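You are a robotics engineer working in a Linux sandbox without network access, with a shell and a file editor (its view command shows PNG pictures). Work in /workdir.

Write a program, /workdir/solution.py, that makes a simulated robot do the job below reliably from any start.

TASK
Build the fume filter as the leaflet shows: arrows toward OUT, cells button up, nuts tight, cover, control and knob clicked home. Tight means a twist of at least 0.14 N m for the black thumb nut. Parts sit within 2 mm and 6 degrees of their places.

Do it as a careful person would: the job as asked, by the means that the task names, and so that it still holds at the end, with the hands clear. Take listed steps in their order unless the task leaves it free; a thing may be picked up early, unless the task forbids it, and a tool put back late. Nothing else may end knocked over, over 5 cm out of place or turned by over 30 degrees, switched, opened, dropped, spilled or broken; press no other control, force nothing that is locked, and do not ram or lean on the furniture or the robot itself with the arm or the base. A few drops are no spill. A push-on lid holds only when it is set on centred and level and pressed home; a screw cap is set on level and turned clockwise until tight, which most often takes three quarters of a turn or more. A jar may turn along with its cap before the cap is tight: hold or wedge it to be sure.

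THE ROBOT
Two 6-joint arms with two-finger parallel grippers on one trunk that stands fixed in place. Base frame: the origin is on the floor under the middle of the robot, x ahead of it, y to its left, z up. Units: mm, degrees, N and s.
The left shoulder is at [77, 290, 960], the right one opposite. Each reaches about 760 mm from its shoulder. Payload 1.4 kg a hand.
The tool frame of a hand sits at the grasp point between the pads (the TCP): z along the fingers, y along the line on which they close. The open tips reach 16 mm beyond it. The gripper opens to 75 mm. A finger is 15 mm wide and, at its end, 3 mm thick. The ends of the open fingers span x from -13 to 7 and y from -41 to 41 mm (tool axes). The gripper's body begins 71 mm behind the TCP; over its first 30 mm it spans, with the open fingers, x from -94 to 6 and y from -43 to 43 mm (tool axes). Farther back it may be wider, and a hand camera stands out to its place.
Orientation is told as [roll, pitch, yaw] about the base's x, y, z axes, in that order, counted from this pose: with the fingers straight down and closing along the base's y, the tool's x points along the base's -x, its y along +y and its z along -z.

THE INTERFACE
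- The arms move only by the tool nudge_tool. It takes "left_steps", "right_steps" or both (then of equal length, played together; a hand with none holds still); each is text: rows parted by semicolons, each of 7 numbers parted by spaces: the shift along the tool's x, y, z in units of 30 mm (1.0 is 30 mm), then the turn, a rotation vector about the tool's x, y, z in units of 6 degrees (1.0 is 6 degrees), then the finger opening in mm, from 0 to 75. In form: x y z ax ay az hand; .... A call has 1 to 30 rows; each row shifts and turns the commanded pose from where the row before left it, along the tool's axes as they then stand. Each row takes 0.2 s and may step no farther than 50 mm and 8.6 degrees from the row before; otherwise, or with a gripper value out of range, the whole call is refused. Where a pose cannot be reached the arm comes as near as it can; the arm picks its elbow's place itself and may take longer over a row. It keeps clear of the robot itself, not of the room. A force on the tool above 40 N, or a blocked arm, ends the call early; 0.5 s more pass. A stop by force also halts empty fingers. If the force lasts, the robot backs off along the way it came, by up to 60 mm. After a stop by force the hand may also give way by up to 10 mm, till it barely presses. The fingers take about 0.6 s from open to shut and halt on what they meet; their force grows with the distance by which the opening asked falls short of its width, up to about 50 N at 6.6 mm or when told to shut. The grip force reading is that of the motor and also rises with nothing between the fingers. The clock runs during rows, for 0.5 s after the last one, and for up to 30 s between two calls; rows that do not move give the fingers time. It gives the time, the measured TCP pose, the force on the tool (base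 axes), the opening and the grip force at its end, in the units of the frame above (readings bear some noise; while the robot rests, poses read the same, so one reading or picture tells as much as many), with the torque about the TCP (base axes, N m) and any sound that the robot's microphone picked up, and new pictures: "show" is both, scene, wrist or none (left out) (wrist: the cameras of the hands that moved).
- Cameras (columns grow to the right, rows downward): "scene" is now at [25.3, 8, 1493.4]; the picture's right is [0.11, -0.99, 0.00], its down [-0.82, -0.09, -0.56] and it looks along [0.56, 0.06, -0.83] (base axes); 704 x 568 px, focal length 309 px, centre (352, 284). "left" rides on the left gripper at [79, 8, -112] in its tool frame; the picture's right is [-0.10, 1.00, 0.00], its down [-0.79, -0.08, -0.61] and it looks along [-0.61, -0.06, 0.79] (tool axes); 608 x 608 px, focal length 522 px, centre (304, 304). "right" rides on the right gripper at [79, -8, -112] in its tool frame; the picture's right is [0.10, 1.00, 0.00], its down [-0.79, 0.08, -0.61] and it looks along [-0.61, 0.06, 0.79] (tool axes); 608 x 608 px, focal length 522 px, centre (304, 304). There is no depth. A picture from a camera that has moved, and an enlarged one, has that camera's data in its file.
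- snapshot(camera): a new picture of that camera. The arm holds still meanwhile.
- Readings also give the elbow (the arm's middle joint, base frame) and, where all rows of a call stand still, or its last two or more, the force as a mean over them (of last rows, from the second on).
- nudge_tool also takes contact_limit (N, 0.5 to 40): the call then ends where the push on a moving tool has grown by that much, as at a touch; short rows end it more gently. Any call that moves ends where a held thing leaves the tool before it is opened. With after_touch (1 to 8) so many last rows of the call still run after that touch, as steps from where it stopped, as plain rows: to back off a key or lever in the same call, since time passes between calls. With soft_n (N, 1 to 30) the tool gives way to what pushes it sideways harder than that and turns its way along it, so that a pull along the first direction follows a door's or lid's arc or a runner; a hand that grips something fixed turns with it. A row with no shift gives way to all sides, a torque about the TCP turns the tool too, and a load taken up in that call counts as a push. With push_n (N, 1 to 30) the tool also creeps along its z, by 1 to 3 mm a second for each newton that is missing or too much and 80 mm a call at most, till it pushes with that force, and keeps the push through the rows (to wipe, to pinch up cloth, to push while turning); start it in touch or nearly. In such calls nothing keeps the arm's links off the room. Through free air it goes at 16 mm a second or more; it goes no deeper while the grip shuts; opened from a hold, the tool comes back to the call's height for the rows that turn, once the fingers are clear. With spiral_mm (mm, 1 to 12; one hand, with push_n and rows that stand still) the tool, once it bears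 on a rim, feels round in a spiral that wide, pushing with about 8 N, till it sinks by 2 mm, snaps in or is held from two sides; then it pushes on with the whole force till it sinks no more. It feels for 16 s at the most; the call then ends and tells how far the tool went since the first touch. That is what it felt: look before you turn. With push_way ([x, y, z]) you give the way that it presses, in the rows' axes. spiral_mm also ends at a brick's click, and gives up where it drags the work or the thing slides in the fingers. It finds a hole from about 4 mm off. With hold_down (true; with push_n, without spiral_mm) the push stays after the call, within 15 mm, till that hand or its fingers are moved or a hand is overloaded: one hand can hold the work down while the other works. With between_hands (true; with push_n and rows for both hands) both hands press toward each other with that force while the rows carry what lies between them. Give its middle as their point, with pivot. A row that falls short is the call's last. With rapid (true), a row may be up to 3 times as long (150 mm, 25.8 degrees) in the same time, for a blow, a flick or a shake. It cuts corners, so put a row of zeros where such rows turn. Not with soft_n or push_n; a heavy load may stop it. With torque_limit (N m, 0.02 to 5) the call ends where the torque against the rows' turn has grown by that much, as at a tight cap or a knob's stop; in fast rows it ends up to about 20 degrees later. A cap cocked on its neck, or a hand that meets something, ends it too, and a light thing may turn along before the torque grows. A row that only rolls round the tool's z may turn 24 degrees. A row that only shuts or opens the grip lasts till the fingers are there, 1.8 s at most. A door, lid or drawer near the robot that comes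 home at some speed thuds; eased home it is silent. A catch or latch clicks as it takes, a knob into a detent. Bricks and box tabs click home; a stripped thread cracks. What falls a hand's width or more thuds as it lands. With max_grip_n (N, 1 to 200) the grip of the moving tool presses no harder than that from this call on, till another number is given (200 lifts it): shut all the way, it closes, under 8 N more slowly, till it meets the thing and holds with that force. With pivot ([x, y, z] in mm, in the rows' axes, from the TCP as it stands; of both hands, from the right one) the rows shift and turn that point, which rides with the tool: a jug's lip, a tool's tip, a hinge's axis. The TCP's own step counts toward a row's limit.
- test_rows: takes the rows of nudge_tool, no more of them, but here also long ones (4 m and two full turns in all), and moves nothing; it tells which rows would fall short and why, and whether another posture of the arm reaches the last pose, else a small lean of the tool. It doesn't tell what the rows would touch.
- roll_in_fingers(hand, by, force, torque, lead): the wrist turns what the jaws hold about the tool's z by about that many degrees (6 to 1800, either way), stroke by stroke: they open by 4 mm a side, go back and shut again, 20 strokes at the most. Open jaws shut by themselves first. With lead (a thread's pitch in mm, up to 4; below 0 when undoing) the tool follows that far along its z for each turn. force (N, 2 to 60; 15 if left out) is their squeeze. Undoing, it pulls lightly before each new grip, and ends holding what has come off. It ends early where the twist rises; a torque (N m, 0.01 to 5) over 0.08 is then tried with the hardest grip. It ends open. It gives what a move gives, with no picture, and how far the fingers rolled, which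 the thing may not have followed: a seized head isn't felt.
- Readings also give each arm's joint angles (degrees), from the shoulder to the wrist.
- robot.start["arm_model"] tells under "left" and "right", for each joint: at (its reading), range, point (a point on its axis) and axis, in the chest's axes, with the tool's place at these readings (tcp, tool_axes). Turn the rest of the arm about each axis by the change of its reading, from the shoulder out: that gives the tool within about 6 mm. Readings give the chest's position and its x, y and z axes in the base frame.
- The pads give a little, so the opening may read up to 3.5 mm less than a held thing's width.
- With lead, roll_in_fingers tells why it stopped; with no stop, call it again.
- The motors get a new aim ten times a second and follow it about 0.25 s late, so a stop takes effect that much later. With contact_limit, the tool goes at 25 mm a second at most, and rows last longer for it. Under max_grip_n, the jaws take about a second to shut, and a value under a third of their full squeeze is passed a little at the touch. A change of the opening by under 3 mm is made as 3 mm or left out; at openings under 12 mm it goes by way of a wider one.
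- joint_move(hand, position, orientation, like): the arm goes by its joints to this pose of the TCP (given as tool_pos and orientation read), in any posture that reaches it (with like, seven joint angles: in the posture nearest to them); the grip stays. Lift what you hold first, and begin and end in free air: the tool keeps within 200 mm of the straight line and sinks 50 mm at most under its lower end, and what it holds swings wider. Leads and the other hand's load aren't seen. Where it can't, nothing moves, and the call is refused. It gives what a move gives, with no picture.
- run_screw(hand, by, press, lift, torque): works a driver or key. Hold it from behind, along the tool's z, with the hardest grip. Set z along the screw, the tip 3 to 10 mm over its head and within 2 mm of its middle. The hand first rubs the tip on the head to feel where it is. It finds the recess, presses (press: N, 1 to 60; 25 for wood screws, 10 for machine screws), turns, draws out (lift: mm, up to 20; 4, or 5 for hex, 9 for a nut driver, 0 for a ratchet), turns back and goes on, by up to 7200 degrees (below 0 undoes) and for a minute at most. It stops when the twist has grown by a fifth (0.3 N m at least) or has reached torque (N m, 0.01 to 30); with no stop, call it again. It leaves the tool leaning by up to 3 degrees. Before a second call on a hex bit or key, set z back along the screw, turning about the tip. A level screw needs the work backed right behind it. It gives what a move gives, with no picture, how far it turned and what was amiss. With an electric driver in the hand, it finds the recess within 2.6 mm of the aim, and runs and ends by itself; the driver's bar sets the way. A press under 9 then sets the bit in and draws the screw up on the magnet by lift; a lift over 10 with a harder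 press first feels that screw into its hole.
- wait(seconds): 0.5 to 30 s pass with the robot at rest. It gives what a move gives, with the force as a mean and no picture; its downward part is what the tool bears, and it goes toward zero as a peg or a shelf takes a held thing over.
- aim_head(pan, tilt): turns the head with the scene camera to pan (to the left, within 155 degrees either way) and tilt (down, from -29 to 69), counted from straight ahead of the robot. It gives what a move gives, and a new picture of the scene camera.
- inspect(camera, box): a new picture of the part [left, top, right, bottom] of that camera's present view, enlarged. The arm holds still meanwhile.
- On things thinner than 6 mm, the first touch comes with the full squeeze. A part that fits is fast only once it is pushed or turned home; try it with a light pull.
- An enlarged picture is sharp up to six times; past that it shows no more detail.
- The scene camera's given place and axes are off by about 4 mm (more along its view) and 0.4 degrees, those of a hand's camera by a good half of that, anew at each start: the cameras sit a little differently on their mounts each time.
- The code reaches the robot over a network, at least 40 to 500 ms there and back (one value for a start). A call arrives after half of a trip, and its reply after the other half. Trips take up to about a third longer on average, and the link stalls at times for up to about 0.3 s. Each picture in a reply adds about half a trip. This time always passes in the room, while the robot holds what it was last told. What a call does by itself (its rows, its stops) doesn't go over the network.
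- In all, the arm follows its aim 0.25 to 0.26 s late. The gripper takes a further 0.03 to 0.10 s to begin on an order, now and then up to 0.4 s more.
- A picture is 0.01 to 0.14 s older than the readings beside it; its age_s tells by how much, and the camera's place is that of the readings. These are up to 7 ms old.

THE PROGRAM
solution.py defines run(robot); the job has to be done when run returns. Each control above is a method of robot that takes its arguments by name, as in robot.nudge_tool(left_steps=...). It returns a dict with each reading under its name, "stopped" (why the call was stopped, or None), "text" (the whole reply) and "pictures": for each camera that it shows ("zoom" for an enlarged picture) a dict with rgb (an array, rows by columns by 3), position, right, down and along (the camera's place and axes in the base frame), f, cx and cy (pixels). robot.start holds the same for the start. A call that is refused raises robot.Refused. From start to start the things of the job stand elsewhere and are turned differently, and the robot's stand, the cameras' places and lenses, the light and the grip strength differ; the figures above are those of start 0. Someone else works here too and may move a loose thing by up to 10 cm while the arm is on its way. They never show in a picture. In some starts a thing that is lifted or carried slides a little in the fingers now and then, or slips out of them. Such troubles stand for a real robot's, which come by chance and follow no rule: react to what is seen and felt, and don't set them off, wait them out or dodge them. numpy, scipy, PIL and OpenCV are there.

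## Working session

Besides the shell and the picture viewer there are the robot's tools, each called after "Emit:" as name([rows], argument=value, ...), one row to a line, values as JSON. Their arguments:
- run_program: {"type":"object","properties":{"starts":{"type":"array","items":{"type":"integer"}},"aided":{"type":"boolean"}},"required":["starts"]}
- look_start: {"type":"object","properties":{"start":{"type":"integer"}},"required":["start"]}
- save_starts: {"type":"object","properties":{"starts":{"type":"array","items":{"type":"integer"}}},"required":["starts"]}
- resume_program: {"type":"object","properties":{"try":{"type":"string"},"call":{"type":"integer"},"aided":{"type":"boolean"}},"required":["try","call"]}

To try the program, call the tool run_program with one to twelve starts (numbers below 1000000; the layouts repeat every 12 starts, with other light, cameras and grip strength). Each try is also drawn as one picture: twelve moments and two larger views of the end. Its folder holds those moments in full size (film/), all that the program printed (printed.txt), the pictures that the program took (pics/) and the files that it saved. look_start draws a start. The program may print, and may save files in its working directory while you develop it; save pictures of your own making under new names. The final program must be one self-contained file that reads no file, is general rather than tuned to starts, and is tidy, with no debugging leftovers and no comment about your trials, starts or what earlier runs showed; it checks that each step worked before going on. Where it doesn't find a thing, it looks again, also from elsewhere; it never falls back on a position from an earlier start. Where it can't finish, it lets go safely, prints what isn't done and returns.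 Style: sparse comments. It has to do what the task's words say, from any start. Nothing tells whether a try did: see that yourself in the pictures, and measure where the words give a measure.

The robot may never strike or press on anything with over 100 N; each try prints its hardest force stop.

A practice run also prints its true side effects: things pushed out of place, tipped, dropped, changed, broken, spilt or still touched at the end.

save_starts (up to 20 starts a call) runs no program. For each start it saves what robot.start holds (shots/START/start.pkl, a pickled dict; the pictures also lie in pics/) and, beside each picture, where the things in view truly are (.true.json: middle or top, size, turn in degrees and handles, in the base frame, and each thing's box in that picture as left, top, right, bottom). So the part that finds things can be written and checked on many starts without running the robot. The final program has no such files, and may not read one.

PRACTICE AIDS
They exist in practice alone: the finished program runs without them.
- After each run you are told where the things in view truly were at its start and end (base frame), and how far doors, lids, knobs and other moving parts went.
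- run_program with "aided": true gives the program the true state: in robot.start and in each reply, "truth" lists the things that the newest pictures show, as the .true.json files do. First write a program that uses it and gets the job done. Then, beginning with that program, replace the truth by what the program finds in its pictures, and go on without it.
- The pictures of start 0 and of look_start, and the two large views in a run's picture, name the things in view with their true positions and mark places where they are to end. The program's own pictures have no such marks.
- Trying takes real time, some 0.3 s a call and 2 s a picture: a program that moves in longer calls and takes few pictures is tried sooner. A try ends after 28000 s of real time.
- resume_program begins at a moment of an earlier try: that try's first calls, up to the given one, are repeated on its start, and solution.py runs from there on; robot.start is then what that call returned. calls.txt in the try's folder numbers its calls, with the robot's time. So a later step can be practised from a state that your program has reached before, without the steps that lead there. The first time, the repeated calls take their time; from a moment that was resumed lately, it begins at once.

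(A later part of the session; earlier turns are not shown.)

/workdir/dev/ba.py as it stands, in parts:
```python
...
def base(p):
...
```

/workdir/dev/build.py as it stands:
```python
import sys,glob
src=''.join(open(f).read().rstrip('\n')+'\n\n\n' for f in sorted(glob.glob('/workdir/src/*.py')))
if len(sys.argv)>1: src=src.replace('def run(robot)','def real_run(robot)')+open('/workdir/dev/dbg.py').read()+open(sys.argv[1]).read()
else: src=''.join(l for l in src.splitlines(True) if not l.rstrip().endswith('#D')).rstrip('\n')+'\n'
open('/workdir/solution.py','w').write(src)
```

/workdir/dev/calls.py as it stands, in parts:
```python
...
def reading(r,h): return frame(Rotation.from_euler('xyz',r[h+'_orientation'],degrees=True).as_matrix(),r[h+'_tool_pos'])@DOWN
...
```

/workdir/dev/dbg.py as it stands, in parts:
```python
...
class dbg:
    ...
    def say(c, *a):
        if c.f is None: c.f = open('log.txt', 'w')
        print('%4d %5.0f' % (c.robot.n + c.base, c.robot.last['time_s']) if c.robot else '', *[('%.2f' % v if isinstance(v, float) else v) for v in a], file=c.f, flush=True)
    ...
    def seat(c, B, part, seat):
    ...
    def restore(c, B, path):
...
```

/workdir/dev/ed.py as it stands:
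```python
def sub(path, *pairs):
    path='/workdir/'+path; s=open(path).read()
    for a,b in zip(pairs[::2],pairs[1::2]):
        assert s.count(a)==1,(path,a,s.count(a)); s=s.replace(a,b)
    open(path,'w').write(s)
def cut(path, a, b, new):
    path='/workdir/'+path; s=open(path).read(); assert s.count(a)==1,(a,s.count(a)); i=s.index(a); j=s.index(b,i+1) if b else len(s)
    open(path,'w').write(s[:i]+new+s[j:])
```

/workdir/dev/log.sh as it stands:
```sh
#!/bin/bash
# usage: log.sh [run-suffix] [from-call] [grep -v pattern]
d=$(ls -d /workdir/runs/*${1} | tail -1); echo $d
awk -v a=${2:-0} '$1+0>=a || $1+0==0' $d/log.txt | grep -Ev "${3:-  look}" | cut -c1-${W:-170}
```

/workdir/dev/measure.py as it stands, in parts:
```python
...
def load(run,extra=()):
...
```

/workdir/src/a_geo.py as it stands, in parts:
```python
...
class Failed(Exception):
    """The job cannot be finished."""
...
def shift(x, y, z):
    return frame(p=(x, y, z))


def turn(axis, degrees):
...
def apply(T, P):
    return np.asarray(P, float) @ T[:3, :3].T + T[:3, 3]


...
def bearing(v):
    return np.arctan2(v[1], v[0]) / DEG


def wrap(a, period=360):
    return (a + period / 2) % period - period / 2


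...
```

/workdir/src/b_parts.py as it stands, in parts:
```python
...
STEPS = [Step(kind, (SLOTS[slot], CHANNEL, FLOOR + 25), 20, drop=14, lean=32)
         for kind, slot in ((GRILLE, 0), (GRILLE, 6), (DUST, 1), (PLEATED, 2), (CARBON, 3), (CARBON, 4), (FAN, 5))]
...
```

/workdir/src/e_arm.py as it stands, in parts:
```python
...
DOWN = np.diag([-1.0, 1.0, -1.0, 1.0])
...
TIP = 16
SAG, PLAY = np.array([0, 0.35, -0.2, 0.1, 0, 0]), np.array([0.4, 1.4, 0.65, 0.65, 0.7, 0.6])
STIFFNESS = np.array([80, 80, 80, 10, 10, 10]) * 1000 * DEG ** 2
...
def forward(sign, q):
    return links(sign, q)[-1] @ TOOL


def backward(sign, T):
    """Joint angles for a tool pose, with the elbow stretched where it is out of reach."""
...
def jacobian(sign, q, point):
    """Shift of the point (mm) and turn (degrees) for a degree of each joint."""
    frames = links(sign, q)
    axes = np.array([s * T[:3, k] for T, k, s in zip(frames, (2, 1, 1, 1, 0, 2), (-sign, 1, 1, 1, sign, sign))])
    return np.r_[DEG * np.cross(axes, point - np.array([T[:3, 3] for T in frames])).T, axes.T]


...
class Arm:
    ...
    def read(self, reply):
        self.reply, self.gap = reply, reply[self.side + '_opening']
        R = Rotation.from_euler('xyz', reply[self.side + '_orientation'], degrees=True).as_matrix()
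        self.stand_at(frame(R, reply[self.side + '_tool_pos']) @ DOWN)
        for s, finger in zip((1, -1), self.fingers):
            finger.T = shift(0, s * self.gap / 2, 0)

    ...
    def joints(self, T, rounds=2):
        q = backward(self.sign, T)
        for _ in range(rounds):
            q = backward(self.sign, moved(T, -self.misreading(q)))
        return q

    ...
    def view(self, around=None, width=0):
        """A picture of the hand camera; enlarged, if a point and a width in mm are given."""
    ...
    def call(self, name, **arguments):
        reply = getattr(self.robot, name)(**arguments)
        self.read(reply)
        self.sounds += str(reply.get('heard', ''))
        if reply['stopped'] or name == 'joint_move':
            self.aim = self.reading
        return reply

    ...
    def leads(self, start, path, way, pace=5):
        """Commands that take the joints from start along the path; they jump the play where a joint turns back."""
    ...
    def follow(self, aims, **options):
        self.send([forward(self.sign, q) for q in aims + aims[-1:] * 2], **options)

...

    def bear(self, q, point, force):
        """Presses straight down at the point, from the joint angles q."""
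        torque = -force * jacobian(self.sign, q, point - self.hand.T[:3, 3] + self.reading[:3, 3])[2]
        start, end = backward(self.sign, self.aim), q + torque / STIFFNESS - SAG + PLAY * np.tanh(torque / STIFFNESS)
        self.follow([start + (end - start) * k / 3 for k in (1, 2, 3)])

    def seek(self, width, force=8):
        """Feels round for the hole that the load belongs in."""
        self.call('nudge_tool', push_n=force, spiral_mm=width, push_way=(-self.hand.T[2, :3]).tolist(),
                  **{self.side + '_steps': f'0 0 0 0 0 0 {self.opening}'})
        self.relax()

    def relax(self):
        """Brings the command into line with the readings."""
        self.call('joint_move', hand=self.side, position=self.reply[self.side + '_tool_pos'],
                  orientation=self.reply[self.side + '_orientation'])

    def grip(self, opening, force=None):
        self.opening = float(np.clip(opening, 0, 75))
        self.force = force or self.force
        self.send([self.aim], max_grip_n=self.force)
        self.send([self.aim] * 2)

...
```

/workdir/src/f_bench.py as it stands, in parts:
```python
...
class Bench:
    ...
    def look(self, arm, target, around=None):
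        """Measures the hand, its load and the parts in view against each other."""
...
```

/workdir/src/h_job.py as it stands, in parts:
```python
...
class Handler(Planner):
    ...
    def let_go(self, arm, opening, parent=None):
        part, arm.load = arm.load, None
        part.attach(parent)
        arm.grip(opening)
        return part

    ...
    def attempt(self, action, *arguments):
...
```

```bash
cd /workdir && W=200 dev/log.sh "" 0 "  look|MARK| take| gap" | head -130
```

```text
/workdir/runs/029_start0
  54   100 fetch hood [ 634.5 -227.3  758.3] right 7.18 60.00 29.65
  65   122   settle [-1.4 -1.9  0.2] 1.16 [-0.2 -0.6  1.2 -0.7 -0.1 -0.2] [ 8. 59. 57. 35. 94. 12.]
  68   128   settle [1.3 1.7 3.7] 1.06 [ 0.1  0.2 -1.2  1.  -0.2  0.1] [ 8. 60. 55. 37. 94. 13.]
  69   128  landed [ 1.5  3.4  4.2  0.2 -0.1  0.1] 2.01
  72   135   settle [ 0.9 -0.8  1.8] 0.47 [-0.1 -0.  -0.3  0.2 -0.2 -0. ] [ 8. 59. 56. 36. 94. 12.]
  73   135  landed [ 0.6 -1.4  1.5  0.1 -0.  -0.2] 0.75
  85   155   settle [-1.6 -1.  -0.8] 2.04 [-0.  -0.1  0.3  0.1 -0.1  0. ] [ 38.  41.  77.  59. 114.  83.]
  88   161   settle [ 0.6 -1.2 -0.5] 1.45 [-0.1 -0.   0.2 -0.1  0.1  0.1] [ 38.  41.  76.  59. 114.  83.]
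  91   166   settle [ 0.8  0.2 -0.4] 0.88 [-0.1  0.1 -0.2 -0.1 -0.  -0.2] [ 38.  41.  76.  59. 114.  83.]
  93   166  landed [-0.2  1.2 -0.9 -0.1  0.3  0.1] 1.40
  96   173   settle [-0.6  1.1 -1.3] 1.41 [ 0.1  0.1  0.2 -0.3 -0.1  0.1] [ 38.  41.  77.  58. 114.  83.]
  99   178   settle [0.  0.7 0.4] 0.79 [ 0.1  0.3 -0.7  0.6  0.   0.1] [ 38.  41.  76.  59. 114.  83.]
 101   178  landed [-0.3  0.8 -0.1  0.   0.5  0.2] 1.20
 105   184    down [0.  0.3 1.1 0.  0.1 0.3] [-0.2  2.   0.8 -1.7 -0.6 -0.5] [-1.09, 0.05, 4.64]
 106   186    press 5 [-1.3  1.   0.6  0.   0.3  0.4] [-0.1  2.4  1.5  0.4 -1.2 -0.1] [0.5, 0.96, 7.02]
 109   188    seen [-0.3  0.2  1.8 -0.3 -0.   0.4] [-0.1 -0.1  0.1 -0.1 -0.1 -0.1] [-0.92, -1.55, -0.2]
 116   198   settle [ 0.1 -1.1 -0.3] 1.26 [-0.1  0.3 -0.4  0.4  0.1 -0. ] [ 38.  41.  77.  59. 114.  84.]
 119   204   settle [0.1 0.  1. ] 0.16 [ 0.  -0.1 -0.1  0.1  0.1 -0. ] [ 38.  40.  78.  58. 114.  84.]
 121   204  landed [-2.4  1.5  1.2  0.  -0.  -0.1] 3.17
 124   211   settle [-1.2 -0.4 -0.7] 1.39 [ 0.   0.2 -0.2  0.4 -0.1  0. ] [ 37.  41.  77.  58. 114.  84.]
 127   216   settle [-0.3  0.  -0.6] 0.31 [ 0.   0.   0.1 -0.   0.   0.3] [ 37.  40.  78.  58. 114.  84.]
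 129   216  landed [-0.8 -0.3 -0.9  0.  -0.1 -0.4] 0.93
 132   221    down [ 0.2 -0.7  0.4 -0.  -0.1 -0.1] [-0.2  1.5  0.6 -1.2 -0.5 -0.6] [0.31, 0.31, 3.61]
 133   223    press 5 [-0.9  0.4 -0.3  0.1  0.   0.1] [-0.2  2.5  1.4  0.7 -1.2 -0. ] [5.1, 4.24, 9.29]
 136   224    seen [-0.6 -0.2  0.8 -1.  -1.1 -0.1] [-0.1 -0.  -0.1  0.  -0.1 -0.1] [0.89, 0.65, 0.08]
 142   231 SEAT hood [ 0.  10.  50.1] [ 0.6  0.1  0.9 -1.5 -0.1 -0.1] true [ 0.7  9.2 50. ] yaw -1.00 tilt 0 [767.0, 814.0] real 87
 142   231 fetch damper ring [ 521.1 -180.   738.8] right 2.61 18.05 10.00
 148   247   settle [ 1.7 -1.3 -0.2] 1.20 [-0.2  0.2 -0.4  0.1  0.1 -0. ] [ 15.  56.  70.  46.  81. -43.]
 151   255   settle [ 0.3 -0.1  2.1] 0.18 [-0.  -0.3  0.1  0.1  0.  -0.1] [ 15.  55.  71.  46.  81. -43.]
 152   255  landed [ 1.5 -0.6  2.  -0.1 -0.2  0.8] 0.88
 160   270   settle [1.1 1.2 1.9] 1.86 [ 0.  -0.  -0.4  0.1 -0.1  0. ] [28. 47. 68. 55. 87. -1.]
 163   274   settle [-0.2 -0.6  0.2] 0.72 [-0.  -0.2  0.4 -0.2  0.1 -0. ] [28. 47. 69. 54. 88. -1.]
 165   274  landed [-0.2  0.6  1.6 -0.6  0.3 -0. ] 0.57
 168   279    down [-1.   0.2 -1.2 -0.6  0.4  0. ] [-0.2  2.   0.  -0.7 -0.5 -0.5] [0.19, 0.25, 3.18]
 169   281    press 5 [-1.1  0.1 -1.7 -0.8  0.3  0.1] [-0.1  2.5  1.4  0.   0.1 -0.1] [4.32, 2.23, 8.78]
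 172   282    seen [-1.  -0.2 -0.1 -0.4  0.  -0.1] [ 0.1 -0.2  0.3 -0.2  0.1 -0. ] [0.63, 0.77, 1.43]
 178   289 SEAT damper ring [ 0. 52. 65.] [ 1.2  0.   0.7 -0.4 -0.6 -0.1] true [ 1.4 52.3 65. ] yaw 14.00 tilt 0 [801.0, 809.0] real 131
 185   296   base? 0 0.71 [-0.1 -0.9 -0.1  0.   0.   1. ]
 185   296 survey level 734.82 missing [] real 137
 185   296 fetch thumb nut [ 447.5 -261.   741.3] right 1.45 22.07 0.01
 189   307   settle [ 0.3  0.  -0.9] 0.14 [-0.1  0.1  0.  -0.2 -0.2  0.1] [ 1. 44. 93. 43. 87. 44.]
 190   307  landed [-0.8  1.5 -1.6 -0.1 -0.  -0.5] 0.86
 199   326   settle [-0.2  1.6  1.2] 1.74 [ 0.1  0.2 -0.7  0.5 -0.1  0.3] [ 32.  52.  59.  68.  87. -56.]
 202   331   settle [ 0.2 -1.  -0.3] 1.12 [-0.1 -0.4  0.7 -0.6  0.1 -0.1] [ 32.  52.  60.  67.  87. -56.]
 204   331  landed [-0.1  0.2 -0.3  1.4 -0.3  0.4] 0.75
 206   335    down [-0.6  0.4 -1.   1.4 -0.2  0.5] [-0.2  1.6  0.6 -0.8 -0.6 -0.4] [-0.3, -0.22, 2.02]
 207   336    press 5 [-1.   1.3 -1.8  1.5 -0.2  0.5] [-0.1  2.5  1.3 -0.8 -1.1 -0.1] [3.9, 2.39, 8.37]
 210   338    seen [ 0.4 -0.6 -0.6  0.9 -0.2  0.1] [-0.  -0.3  0.6 -0.4 -0.2  0. ] [0.68, 0.81, 0.89]
 211   341    turn 30 [-1.2 -2.5  0.1] [-6.42, -3.66, 0.0] [0.0, 0.14, 0.04] j6lag 1.0 21.10
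 212   344    turn -30 [-1.7 -0.4  1.5] [7.08, 3.82, 0.92] [0.01, -0.1, 0.1] j6lag 1.0 21.10
 213   347    turn -89 [-0.1  1.4  1. ] [5.63, 2.47, -0.11] [0.07, -0.14, 0.06] j6lag 1.0 21.10
 216   349    truth [('base', [428.0, -43.0, 780.0], -135.0, 0), ('ring', [465.0, -81.0, 805.0], -121.0, 0), (' nut', [465.0, -80.0, 821.0], -100.0, 0)]
 218   357    back 90 [-1.7  1.4  0.4] [5.59, 3.01, -0.72] [-0.06, 0.0, -0.05] j6lag -0.5 42.10
 220   360    shut 90 [-1.6  1.7  0.5] [1.11, 0.13, -0.03] [-0.02, -0.06, -0.02] j6lag -0.3 21.30
 221   363    turn 30 [-0.2 -0.8 -0. ] [-5.55, -3.72, 0.3] [-0.01, 0.13, 0.09] j6lag 1.0 21.30
 222   366    turn -30 [ 1.1 -0.3  1.4] [7.73, 3.33, 0.77] [0.07, -0.08, 0.09] j6lag 1.0 21.10
 223   369    turn -89 [ 1.  -1.7  0.6] [5.92, 2.55, -0.1] [0.02, -0.12, 0.07] j6lag 1.4 21.10
 226   371    truth [('base', [428.0, -44.0, 780.0], -135.0, 0), ('ring', [465.0, -81.0, 805.0], -121.0, 0), (' nut', [464.0, -81.0, 820.0], 82.0, 0)]
 228   379    back 90 [-1.1  0.4  1. ] [5.42, 3.02, -0.88] [-0.02, -0.02, -0.02] j6lag -0.4 42.10
 230   383    shut 90 [-0.9  0.9  0.9] [6.84, 3.39, -0.19] [-0.04, 0.09, -0.05] j6lag -0.2 21.10
 231   386    turn 30 [-1.1 -2.8  0.4] [-6.22, -3.42, 0.46] [-0.04, 0.12, 0.03] j6lag 1.2 21.10
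 232   389    turn -30 [-0.2 -2.1  1.8] [7.98, 3.73, 1.03] [-0.01, -0.03, 0.06] j6lag 1.1 21.10
 233   392    turn -89 [ 0.2 -2.4  1. ] [5.62, 1.57, 0.49] [0.08, -0.16, 0.09] j6lag 1.4 21.10
 236   394    truth [('base', [428.0, -45.0, 780.0], -136.0, 0), ('ring', [464.0, -83.0, 805.0], -122.0, 0), (' nut', [464.0, -83.0, 820.0], -96.0, 0)]
 238   402    back 90 [-0.9  0.8  1.3] [5.57, 3.59, -0.68] [-0.05, -0.01, -0.04] j6lag -0.3 42.10
 240   405    shut 90 [-1.7  1.2  1.1] [6.83, 3.28, -0.04] [-0.03, 0.12, -0.03] j6lag -0.3 21.10
 241   408    turn 31 [ 0.1 -2.   0.6] [-6.04, -3.85, 0.2] [0.01, 0.13, 0.02] j6lag 1.3 21.10
 242   411    turn -30 [ 1.9 -3.2  2. ] [7.27, 2.74, 0.69] [0.0, -0.08, 0.04] j6lag 1.4 21.10
 243   414    turn -89 [ 1.  -4.4  1.3] [5.15, 1.06, 0.33] [0.05, -0.09, 0.08] j6lag 1.4 21.10
 246   416    truth [('base', [428.0, -46.0, 780.0], -136.0, 0), ('ring', [464.0, -84.0, 805.0], -122.0, 0), (' nut', [464.0, -83.0, 819.0], 85.0, 0)]
 248   424    back 90 [-0.4  0.6  1.2] [5.28, 2.78, -0.75] [-0.04, 0.03, -0.05] j6lag -0.5 42.10
 250   427    shut 90 [-1.3  1.1  1.3] [6.46, 3.44, -0.18] [-0.07, 0.13, -0.06] j6lag -0.2 21.10
 251   431    turn 31 [ 0.6 -2.4  0.8] [-7.47, -4.66, -0.02] [0.0, 0.07, 0.04] j6lag 1.3 21.10
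 252   434    turn -30 [ 2.6 -3.3  2.1] [8.22, 3.06, 1.0] [0.04, -0.05, 0.1] j6lag 1.2 21.10
 253   437    turn -90 [ 1.9 -5.6  1.5] [6.0, 1.49, 0.08] [0.01, -0.16, 0.05] j6lag 1.5 21.00
 256   439    truth [('base', [429.0, -47.0, 780.0], -137.0, 0), ('ring', [465.0, -84.0, 805.0], -122.0, 0), (' nut', [465.0, -84.0, 819.0], -93.0, 0)]
 258   447    back 90 [-0.9  0.5  1.7] [4.79, 3.1, -0.44] [-0.04, -0.03, -0.04] j6lag -0.4 42.00
 260   450    shut 90 [-1.5  0.8  2. ] [2.8, 1.36, 0.08] [-0.03, 0.03, -0.01] j6lag -0.4 21.00
 261   453    turn 30 [ 1.5 -2.5  1.7] [-6.74, -4.14, 0.24] [-0.03, 0.05, 0.06] j6lag 1.2 21.10
 262   456    turn -30 [ 3.5 -3.4  3.2] [8.24, 3.47, 0.96] [-0.03, 0.01, 0.04] j6lag 1.3 21.10
 263   459    turn -90 [ 2.1 -6.6  2.4] [6.49, 1.29, 0.18] [0.08, -0.12, 0.1] j6lag 1.3 21.00
 266   461    truth [('base', [430.0, -47.0, 780.0], -137.0, 0), ('ring', [465.0, -85.0, 805.0], -122.0, 0), (' nut', [465.0, -85.0, 818.0], 88.0, 0)]
 268   469    back 90 [-1.5 -0.9  2.3] [4.18, 2.28, -0.73] [-0.05, 0.0, -0.04] j6lag -0.3 42.00
 270   472    shut 90 [-1.  -0.   2.3] [6.84, 3.35, 0.25] [-0.04, 0.12, -0.01] j6lag -0.2 21.00
 271   476    turn 31 [ 2.1 -3.1  1.7] [-3.89, -2.68, 1.22] [0.01, 0.17, 0.09] j6lag 1.4 21.10
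 272   479    turn -30 [ 3.9 -4.3  3.1] [8.01, 2.69, 1.3] [0.0, -0.03, 0.07] j6lag 1.4 21.10
 273   482    turn -90 [ 2.4 -7.6  2.6] [6.66, 1.68, -0.05] [-0.06, 0.09, 0.05] j6lag 1.2 21.00
 276   484    truth [('base', [430.0, -48.0, 780.0], -137.0, 0), ('ring', [465.0, -86.0, 805.0], -123.0, 0), (' nut', [465.0, -86.0, 818.0], -91.0, 0)]
 278   492    back 90 [ 0.3 -0.8  2.5] [6.37, 3.73, -0.5] [-0.08, 0.01, -0.02] j6lag -0.2 42.00
 280   495    shut 90 [-1.4  0.2  2.4] [4.86, 2.85, 0.07] [-0.08, 0.08, -0.04] j6lag -0.2 21.00
 281   498    turn 30 [ 2.8 -3.4  1.7] [-6.9, -4.23, 0.02] [-0.04, 0.05, 0.08] j6lag 1.4 21.10
 282   501    turn -30 [ 5.2 -5.7  3.3] [7.75, 2.34, 0.49] [0.07, -0.02, 0.13] j6lag 1.5 21.00
 283   504    turn -90 [ 2.8 -9.6  2.6] [5.31, 0.21, 0.02] [0.05, -0.13, 0.08] j6lag 1.6 21.00
 286   506    truth [('base', [431.0, -49.0, 780.0], -138.0, 0), ('ring', [465.0, -87.0, 805.0], -123.0, 0), (' nut', [466.0, -88.0, 817.0], 90.0, 0)]
 288   514    back 90 [ 0.2 -0.9  3. ] [5.89, 3.68, -0.9] [-0.04, -0.02, -0.02] j6lag -0.2 42.00
 290   517    shut 90 [-1.1 -1.2  2. ] [5.58, 2.92, 0.32] [-0.04, 0.04, -0.02] j6lag -0.0 21.10
 291   521    turn 31 [ 2.9 -3.5  1.5] [-7.07, -4.3, -0.08] [-0.03, 0.05, 0.07] j6lag 1.5 21.10
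 292   524    turn -30 [ 5.9 -6.2  2.9] [8.12, 2.26, 1.03] [0.09, -0.05, 0.09] j6lag 1.4 21.10
 293   527    turn -90 [  3.1 -10.1   2.4] [6.54, 0.76, 0.26] [0.01, 0.05, 0.04] j6lag 1.5 21.10
 296   529    truth [('base', [431.0, -50.0, 780.0], -138.0, 0), ('ring', [466.0, -88.0, 805.0], -123.0, 0), (' nut', [466.0, -88.0, 817.0], -88.0, 0)]
 298   537    back 90 [ 0.  -1.2  1.9] [6.19, 3.73, -0.56] [-0.07, 0.0, -0.05] j6lag -0.3 42.10
 300   540    shut 90 [-1.2 -0.9  1.9] [5.98, 3.16, 0.2] [-0.04, 0.06, 0.01] j6lag -0.2 20.80
 301   544    turn 31 [ 3.3 -4.1  1.6] [-6.03, -4.36, 0.07] [-0.02, 0.1, 0.05] j6lag 1.6 20.80
 302   547    turn -30 [ 6.5 -7.5  3.1] [8.09, 2.42, 0.74] [0.12, -0.04, 0.1] j6lag 1.9 20.80
 303   550    turn -90 [  0.7 -13.    2.8] [5.75, 0.27, 0.55] [0.03, -0.01, 0.11] j6lag 1.7 20.80
 306   552    truth [('base', [429.0, -51.0, 780.0], -140.0, 0), ('ring', [462.0, -90.0, 805.0], -125.0, 0), (' nut', [463.0, -91.0, 816.0], 92.0, 0)]
 308   560    back 90 [ 0.1 -1.8  2. ] [6.13, 3.49, -0.41] [-0.04, 0.0, -0.06] j6lag -0.3 41.90
 310   563    shut 90 [-2.2 -3.2  1.8] [1.63, 0.26, 0.07] [0.01, -0.02, -0.05] j6lag -0.2 21.10
 311   566    turn 31 [ 2.7 -5.3  2. ] [-6.09, -4.19, -0.08] [0.0, 0.11, 0.1] j6lag 1.6 21.10
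 312   569    turn -30 [ 5.8 -8.2  3. ] [8.48, 2.64, 0.22] [0.03, -0.07, 0.09] j6lag 1.6 21.10
 313   573    turn -90 [  3.2 -12.4   2.7] [6.07, 0.66, -0.07] [0.06, -0.09, 0.07] j6lag 1.9 21.10
 316   575    truth [('base', [431.0, -51.0, 780.0], -139.0, 0), ('ring', [466.0, -90.0, 805.0], -124.0, 0), (' nut', [466.0, -90.0, 816.0], -85.0, 0)]
 318   583    back 90 [-0.  -1.6  4.1] [5.39, 3.05, -0.97] [-0.07, 0.05, -0.04] j6lag -0.1 42.10
 320   586    shut 90 [-1.8 -2.5  3. ] [4.03, 1.46, 0.04] [-0.04, 0.07, -0.03] j6lag -0.0 21.10
 321   589    turn 30 [ 3.3 -5.4  2.9] [-6.45, -4.45, -0.08] [-0.04, 0.06, 0.08] j6lag 1.5 21.10
 322   592    turn -30 [ 6.7 -9.   4.3] [8.58, 2.47, 0.91] [0.0, -0.06, 0.11] j6lag 1.7 20.80
 323   596    turn -90 [  3.8 -14.4   3.4] [6.17, 0.4, 0.21] [0.04, -0.09, 0.1] j6lag 2.1 20.80
 326   598    truth [('base', [432.0, -52.0, 780.0], -139.0, 0), ('ring', [466.0, -91.0, 805.0], -125.0, 0), (' nut', [466.0, -91.0, 815.0], 98.0, 0)]
 328   606    back 90 [ 1.4 -2.   4.2] [6.01, 3.47, -0.76] [-0.04, 0.02, -0.03] j6lag -0.4 41.90
 330   609    shut 90 [-0.9 -2.6  4. ] [5.32, 2.8, 0.07] [-0.03, 0.02, -0.01] j6lag 0.0 20.40
 331   613    > nudge_tool stopped in row 13 (right hand): the held thing left the tool; the commanded pose is now the measured one
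 331   613 CHANGED stopped in row 13 (right hand): the held thing left the tool; the commanded pose is now the measured one
 339   621   base? 0 0.24 [-4.1 -2.4 -0.   0.   0.1 -2.1]
 339   621   base? 0 0.62 [  4.5 -12.4  -0.    0.1   0.1  -3.3]
 339   621 survey level 734.82 missing [] real 422
 339   621 fetch thumb nut [ 564.1 -342.5  741.3] right 2.82 22.07 0.01
 343   636   settle [1.9 1.1 1.8] 1.20 [ 0.1 -0.2 -0.1 -0.1 -0.1  0. ] [  0.  61.  59.  58.  88. -89.]
 346   644   settle [ 0.2 -1.2  0.5] 0.62 [-0.1  0.  -0.1  0.1  0.1  0. ] [  0.  61.  59.  58.  88. -89.]
 347   644  landed [ 0.5  1.1 -0.5 -0.1 -0.2 -0.1] 0.63
```

```bash
cd /workdir
python - <<'E'
import pickle
C=pickle.load(open('/workdir/runs/029_start0/calls.pkl','rb'))
for n,k,r in C[260:275]:
    if r.get('truth'):
        print([t for t in r['truth'] if 'nut' in t['name']][:1]); break
exec(open('dev/ed.py').read())
cut('src/e_arm.py','    def bear(','    def seek(','''    def pressing(self, q, force):
        """How far the command has to lie beside q for the fingertips to press straight down."""
        return -force * jacobian(self.sign, q, apply(forward(self.sign, q), (0, 0, TIP)))[2] / STIFFNESS

    def bear(self, q, point, force):
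        """Presses straight down at the point, from the joint angles q."""
        lead = -force * jacobian(self.sign, q, point - self.hand.T[:3, 3] + self.reading[:3, 3])[2] / STIFFNESS
        start, end = backward(self.sign, self.aim), q + lead - SAG + PLAY * np.tanh(lead)
        self.follow([start + (end - start) * k / 3 for k in (1, 2, 3)])

    def twist(self, centre, to, step, force=0, **options):
        """Turns the upright hand about its TCP at centre till it stands at that angle to the arm, pressing down."""
        ahead = bearing(centre - (60, 300 * self.sign, 0))
        start = wrap(bearing(-self.hand.T[:3, 0]) - ahead)
        n = int(abs(to - start) / step) + 1
        path = [self.joints(shift(*centre) @ turn(2, ahead + start + (to - start) * (k + 1) / n) @ DOWN) for k in range(n)]
        aims = self.leads(self.q, path, np.full(6, np.nan), 9)
        share = np.minimum(np.arange(len(aims)) + 1, 2) / 2
        self.follow([q + s * self.pressing(q, force) for q, s in zip(aims, share)] + aims[-1:], **options)

''')
E
cat > dev/x3.py <<'E'
def screw(self, arm, part, seat):
    def centre(): return apply(self.base.world, (*seat[:2, 3], 69 + TIP))
    def rep(t):
        tq = np.mean([arm.call('nudge_tool', **{arm.side + '_steps': f'0 0 0 0 0 0 {arm.opening}'})[arm.side + '_ft_torque'] for _ in range(3 if t == 'tight' else 1)], axis=0)
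        dbg.say('  ', t, 'q6 %.1f' % arm.q[5], arm.hand.T[:3, 3] - centre(), arm.reply[arm.side + '_mean force'], 'tz %.2f' % tq[2], 'j6lag %.1f' % (backward(arm.sign, arm.aim) - arm.q)[5], arm.gap)
    def truth():
        dbg.say('   truth', [(t['name'][-4:], t['centre'], t['yaw'], t['tilt']) for t in dbg.robot.truth if t['name'] in ('filter base', 'black thumb nut') and t['centre'][2] > 770])
    arm.twist(arm.hand.T[:3, 3], -95, 7.9, 5); rep('first')
    self.let_go(arm, 38, self.base); part.T = seat
    for k in range(14):
        arm.twist(centre(), 95, 7.9)
        self.look(arm, self.base); truth(); rep('back %.1f' % part.T[2, 3])
        arm.grip(0, 15)
        try:
            arm.twist(np.r_[centre()[:2], arm.hand.T[2, 3] - 2], -95, 7.9, 8, torque_limit=0.15)
        except Changed as e:
            rep('STOP'); arm.grip(38); break
        rep('turned')
        arm.grip(38)
    for k in range(2):
        arm.twist(centre(), 70, 7.9)
        self.look(arm, self.base); truth(); rep('back %.1f' % part.T[2, 3])
        arm.grip(0, 50)
        c = np.r_[arm.hand.T[:2, 3], arm.hand.T[2, 3] - 5]; ahead = bearing(c - (60, 300 * arm.sign, 0))
        for a in range(70, -60, -5):
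            q = arm.joints(shift(*c) @ turn(2, ahead + a) @ DOWN)
            arm.follow([q - SAG + arm.pressing(q, 20)]); rep('tight'); arm.view(); truth()
            if 'crack' in arm.sounds or abs((backward(arm.sign, arm.aim) - arm.q)[5]) > 14: break
        arm.relax(); arm.grip(38)
    raise Failed('done')
Handler.screw = screw
def go(robot):
    B=Handler(robot); dbg.restore(B, '/workdir/runs/019_start0/m_0054.pkl')
    for st in (STEPS[11], STEPS[12], STEPS[14]):
        B.attempt(B.set_in, st)
E
python dev/build.py dev/x3.py
```

```text
[{'name': 'black thumb nut', 'centre': [466.0, -90.0, 816.0], 'size': [22.0, 22.0, 13.0], 'yaw': -85.0, 'tilt': 0, 'foot_top_z': [809.0, 822.0]}]
```

Emit:
resume_program(try="019_start0", call=54, aided=true)

```text
start 0: the program ran to its end; ended at 774 s after 519 calls; force stops 0; side effects: fume hood is still touched; picture: runs/030_start0/film.png
truly, at the start (base frame, mm): filter base middle [560.0, -7.0, 780.0], turned -68.0 degrees; filter grille middle [443.0, 383.0, 765.0], turned -81.0 degrees; dust filter middle [397.0, 202.0, 765.0], turned -67.0 degrees; pleated filter middle [569.0, 238.0, 765.0], turned -84.0 degrees; carbon cartridge middle [483.0, 264.0, 765.0], turned -98.0 degrees; carbon cartridge middle [561.0, 144.0, 765.0], turned -89.0 degrees; filter fan middle [566.0, 301.0, 765.0], turned -94.0 degrees; filter grille middle [691.0, 122.0, 765.0], turned -123.0 degrees; filter hood middle [627.0, -223.0, 764.0], turned -95.0 degrees; damper ring middle [512.0, -137.0, 744.0], turned -92.0 degrees; battery cell middle [508.0, 199.0, 758.0], turned -125.0 degrees; damper ring middle [515.0, -175.0, 744.0], turned -91.0 degrees; battery cell middle [376.0, 69.0, 758.0],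 turned -62.0 degrees; black thumb nut middle [442.0, -256.0, 747.0], turned -81.0 degrees; black thumb nut middle [557.0, -337.0, 747.0], turned -113.0 degrees; cell cover middle [431.0, -197.0, 752.0], turned -59.0 degrees
truly, at the end (base frame, mm): filter base middle [429.0, -45.0, 780.0], turned -135.0 degrees; filter grille middle [443.0, 383.0, 765.0], turned -81.0 degrees; dust filter middle [397.0, 202.0, 765.0], turned -67.0 degrees; pleated filter middle [569.0, 238.0, 765.0], turned -84.0 degrees; carbon cartridge middle [483.0, 264.0, 765.0], turned -98.0 degrees; carbon cartridge middle [561.0, 144.0, 765.0], turned -89.0 degrees; filter fan middle [566.0, 301.0, 765.0], turned -94.0 degrees; filter grille middle [691.0, 122.0, 765.0], turned -123.0 degrees; filter hood middle [436.0, -52.0, 790.0], turned -136.0 degrees; damper ring middle [512.0, -137.0, 744.0], turned -92.0 degrees; battery cell middle [508.0, 199.0, 758.0], turned -125.0 degrees; damper ring middle [467.0, -82.0, 804.0], turned -90.0 degrees; battery cell middle [376.0, 69.0, 758.0], turned -62.0 degrees; black thumb nut middle [465.0, -81.0, 815.0], turned -163.0 degrees; black thumb nut middle [557.0, -337.0, 747.0], turned -113.0 degrees; cell cover middle [431.0, -197.0, 752.0], turned -59.0 degrees
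    ~~~~~~~~~^^^^^^^^^^^^^^
  File "solution.py", line 1517, in attempt
    return action(*arguments)
  File "solution.py", line 1491, in set_in
    self.screw(arm, part, seat)
    ~~~~~~~~~~^^^^^^^^^^^^^^^^^
  File "solution.py", line 1643, in screw
    raise Failed('done')
<run_path>.Failed: done
```

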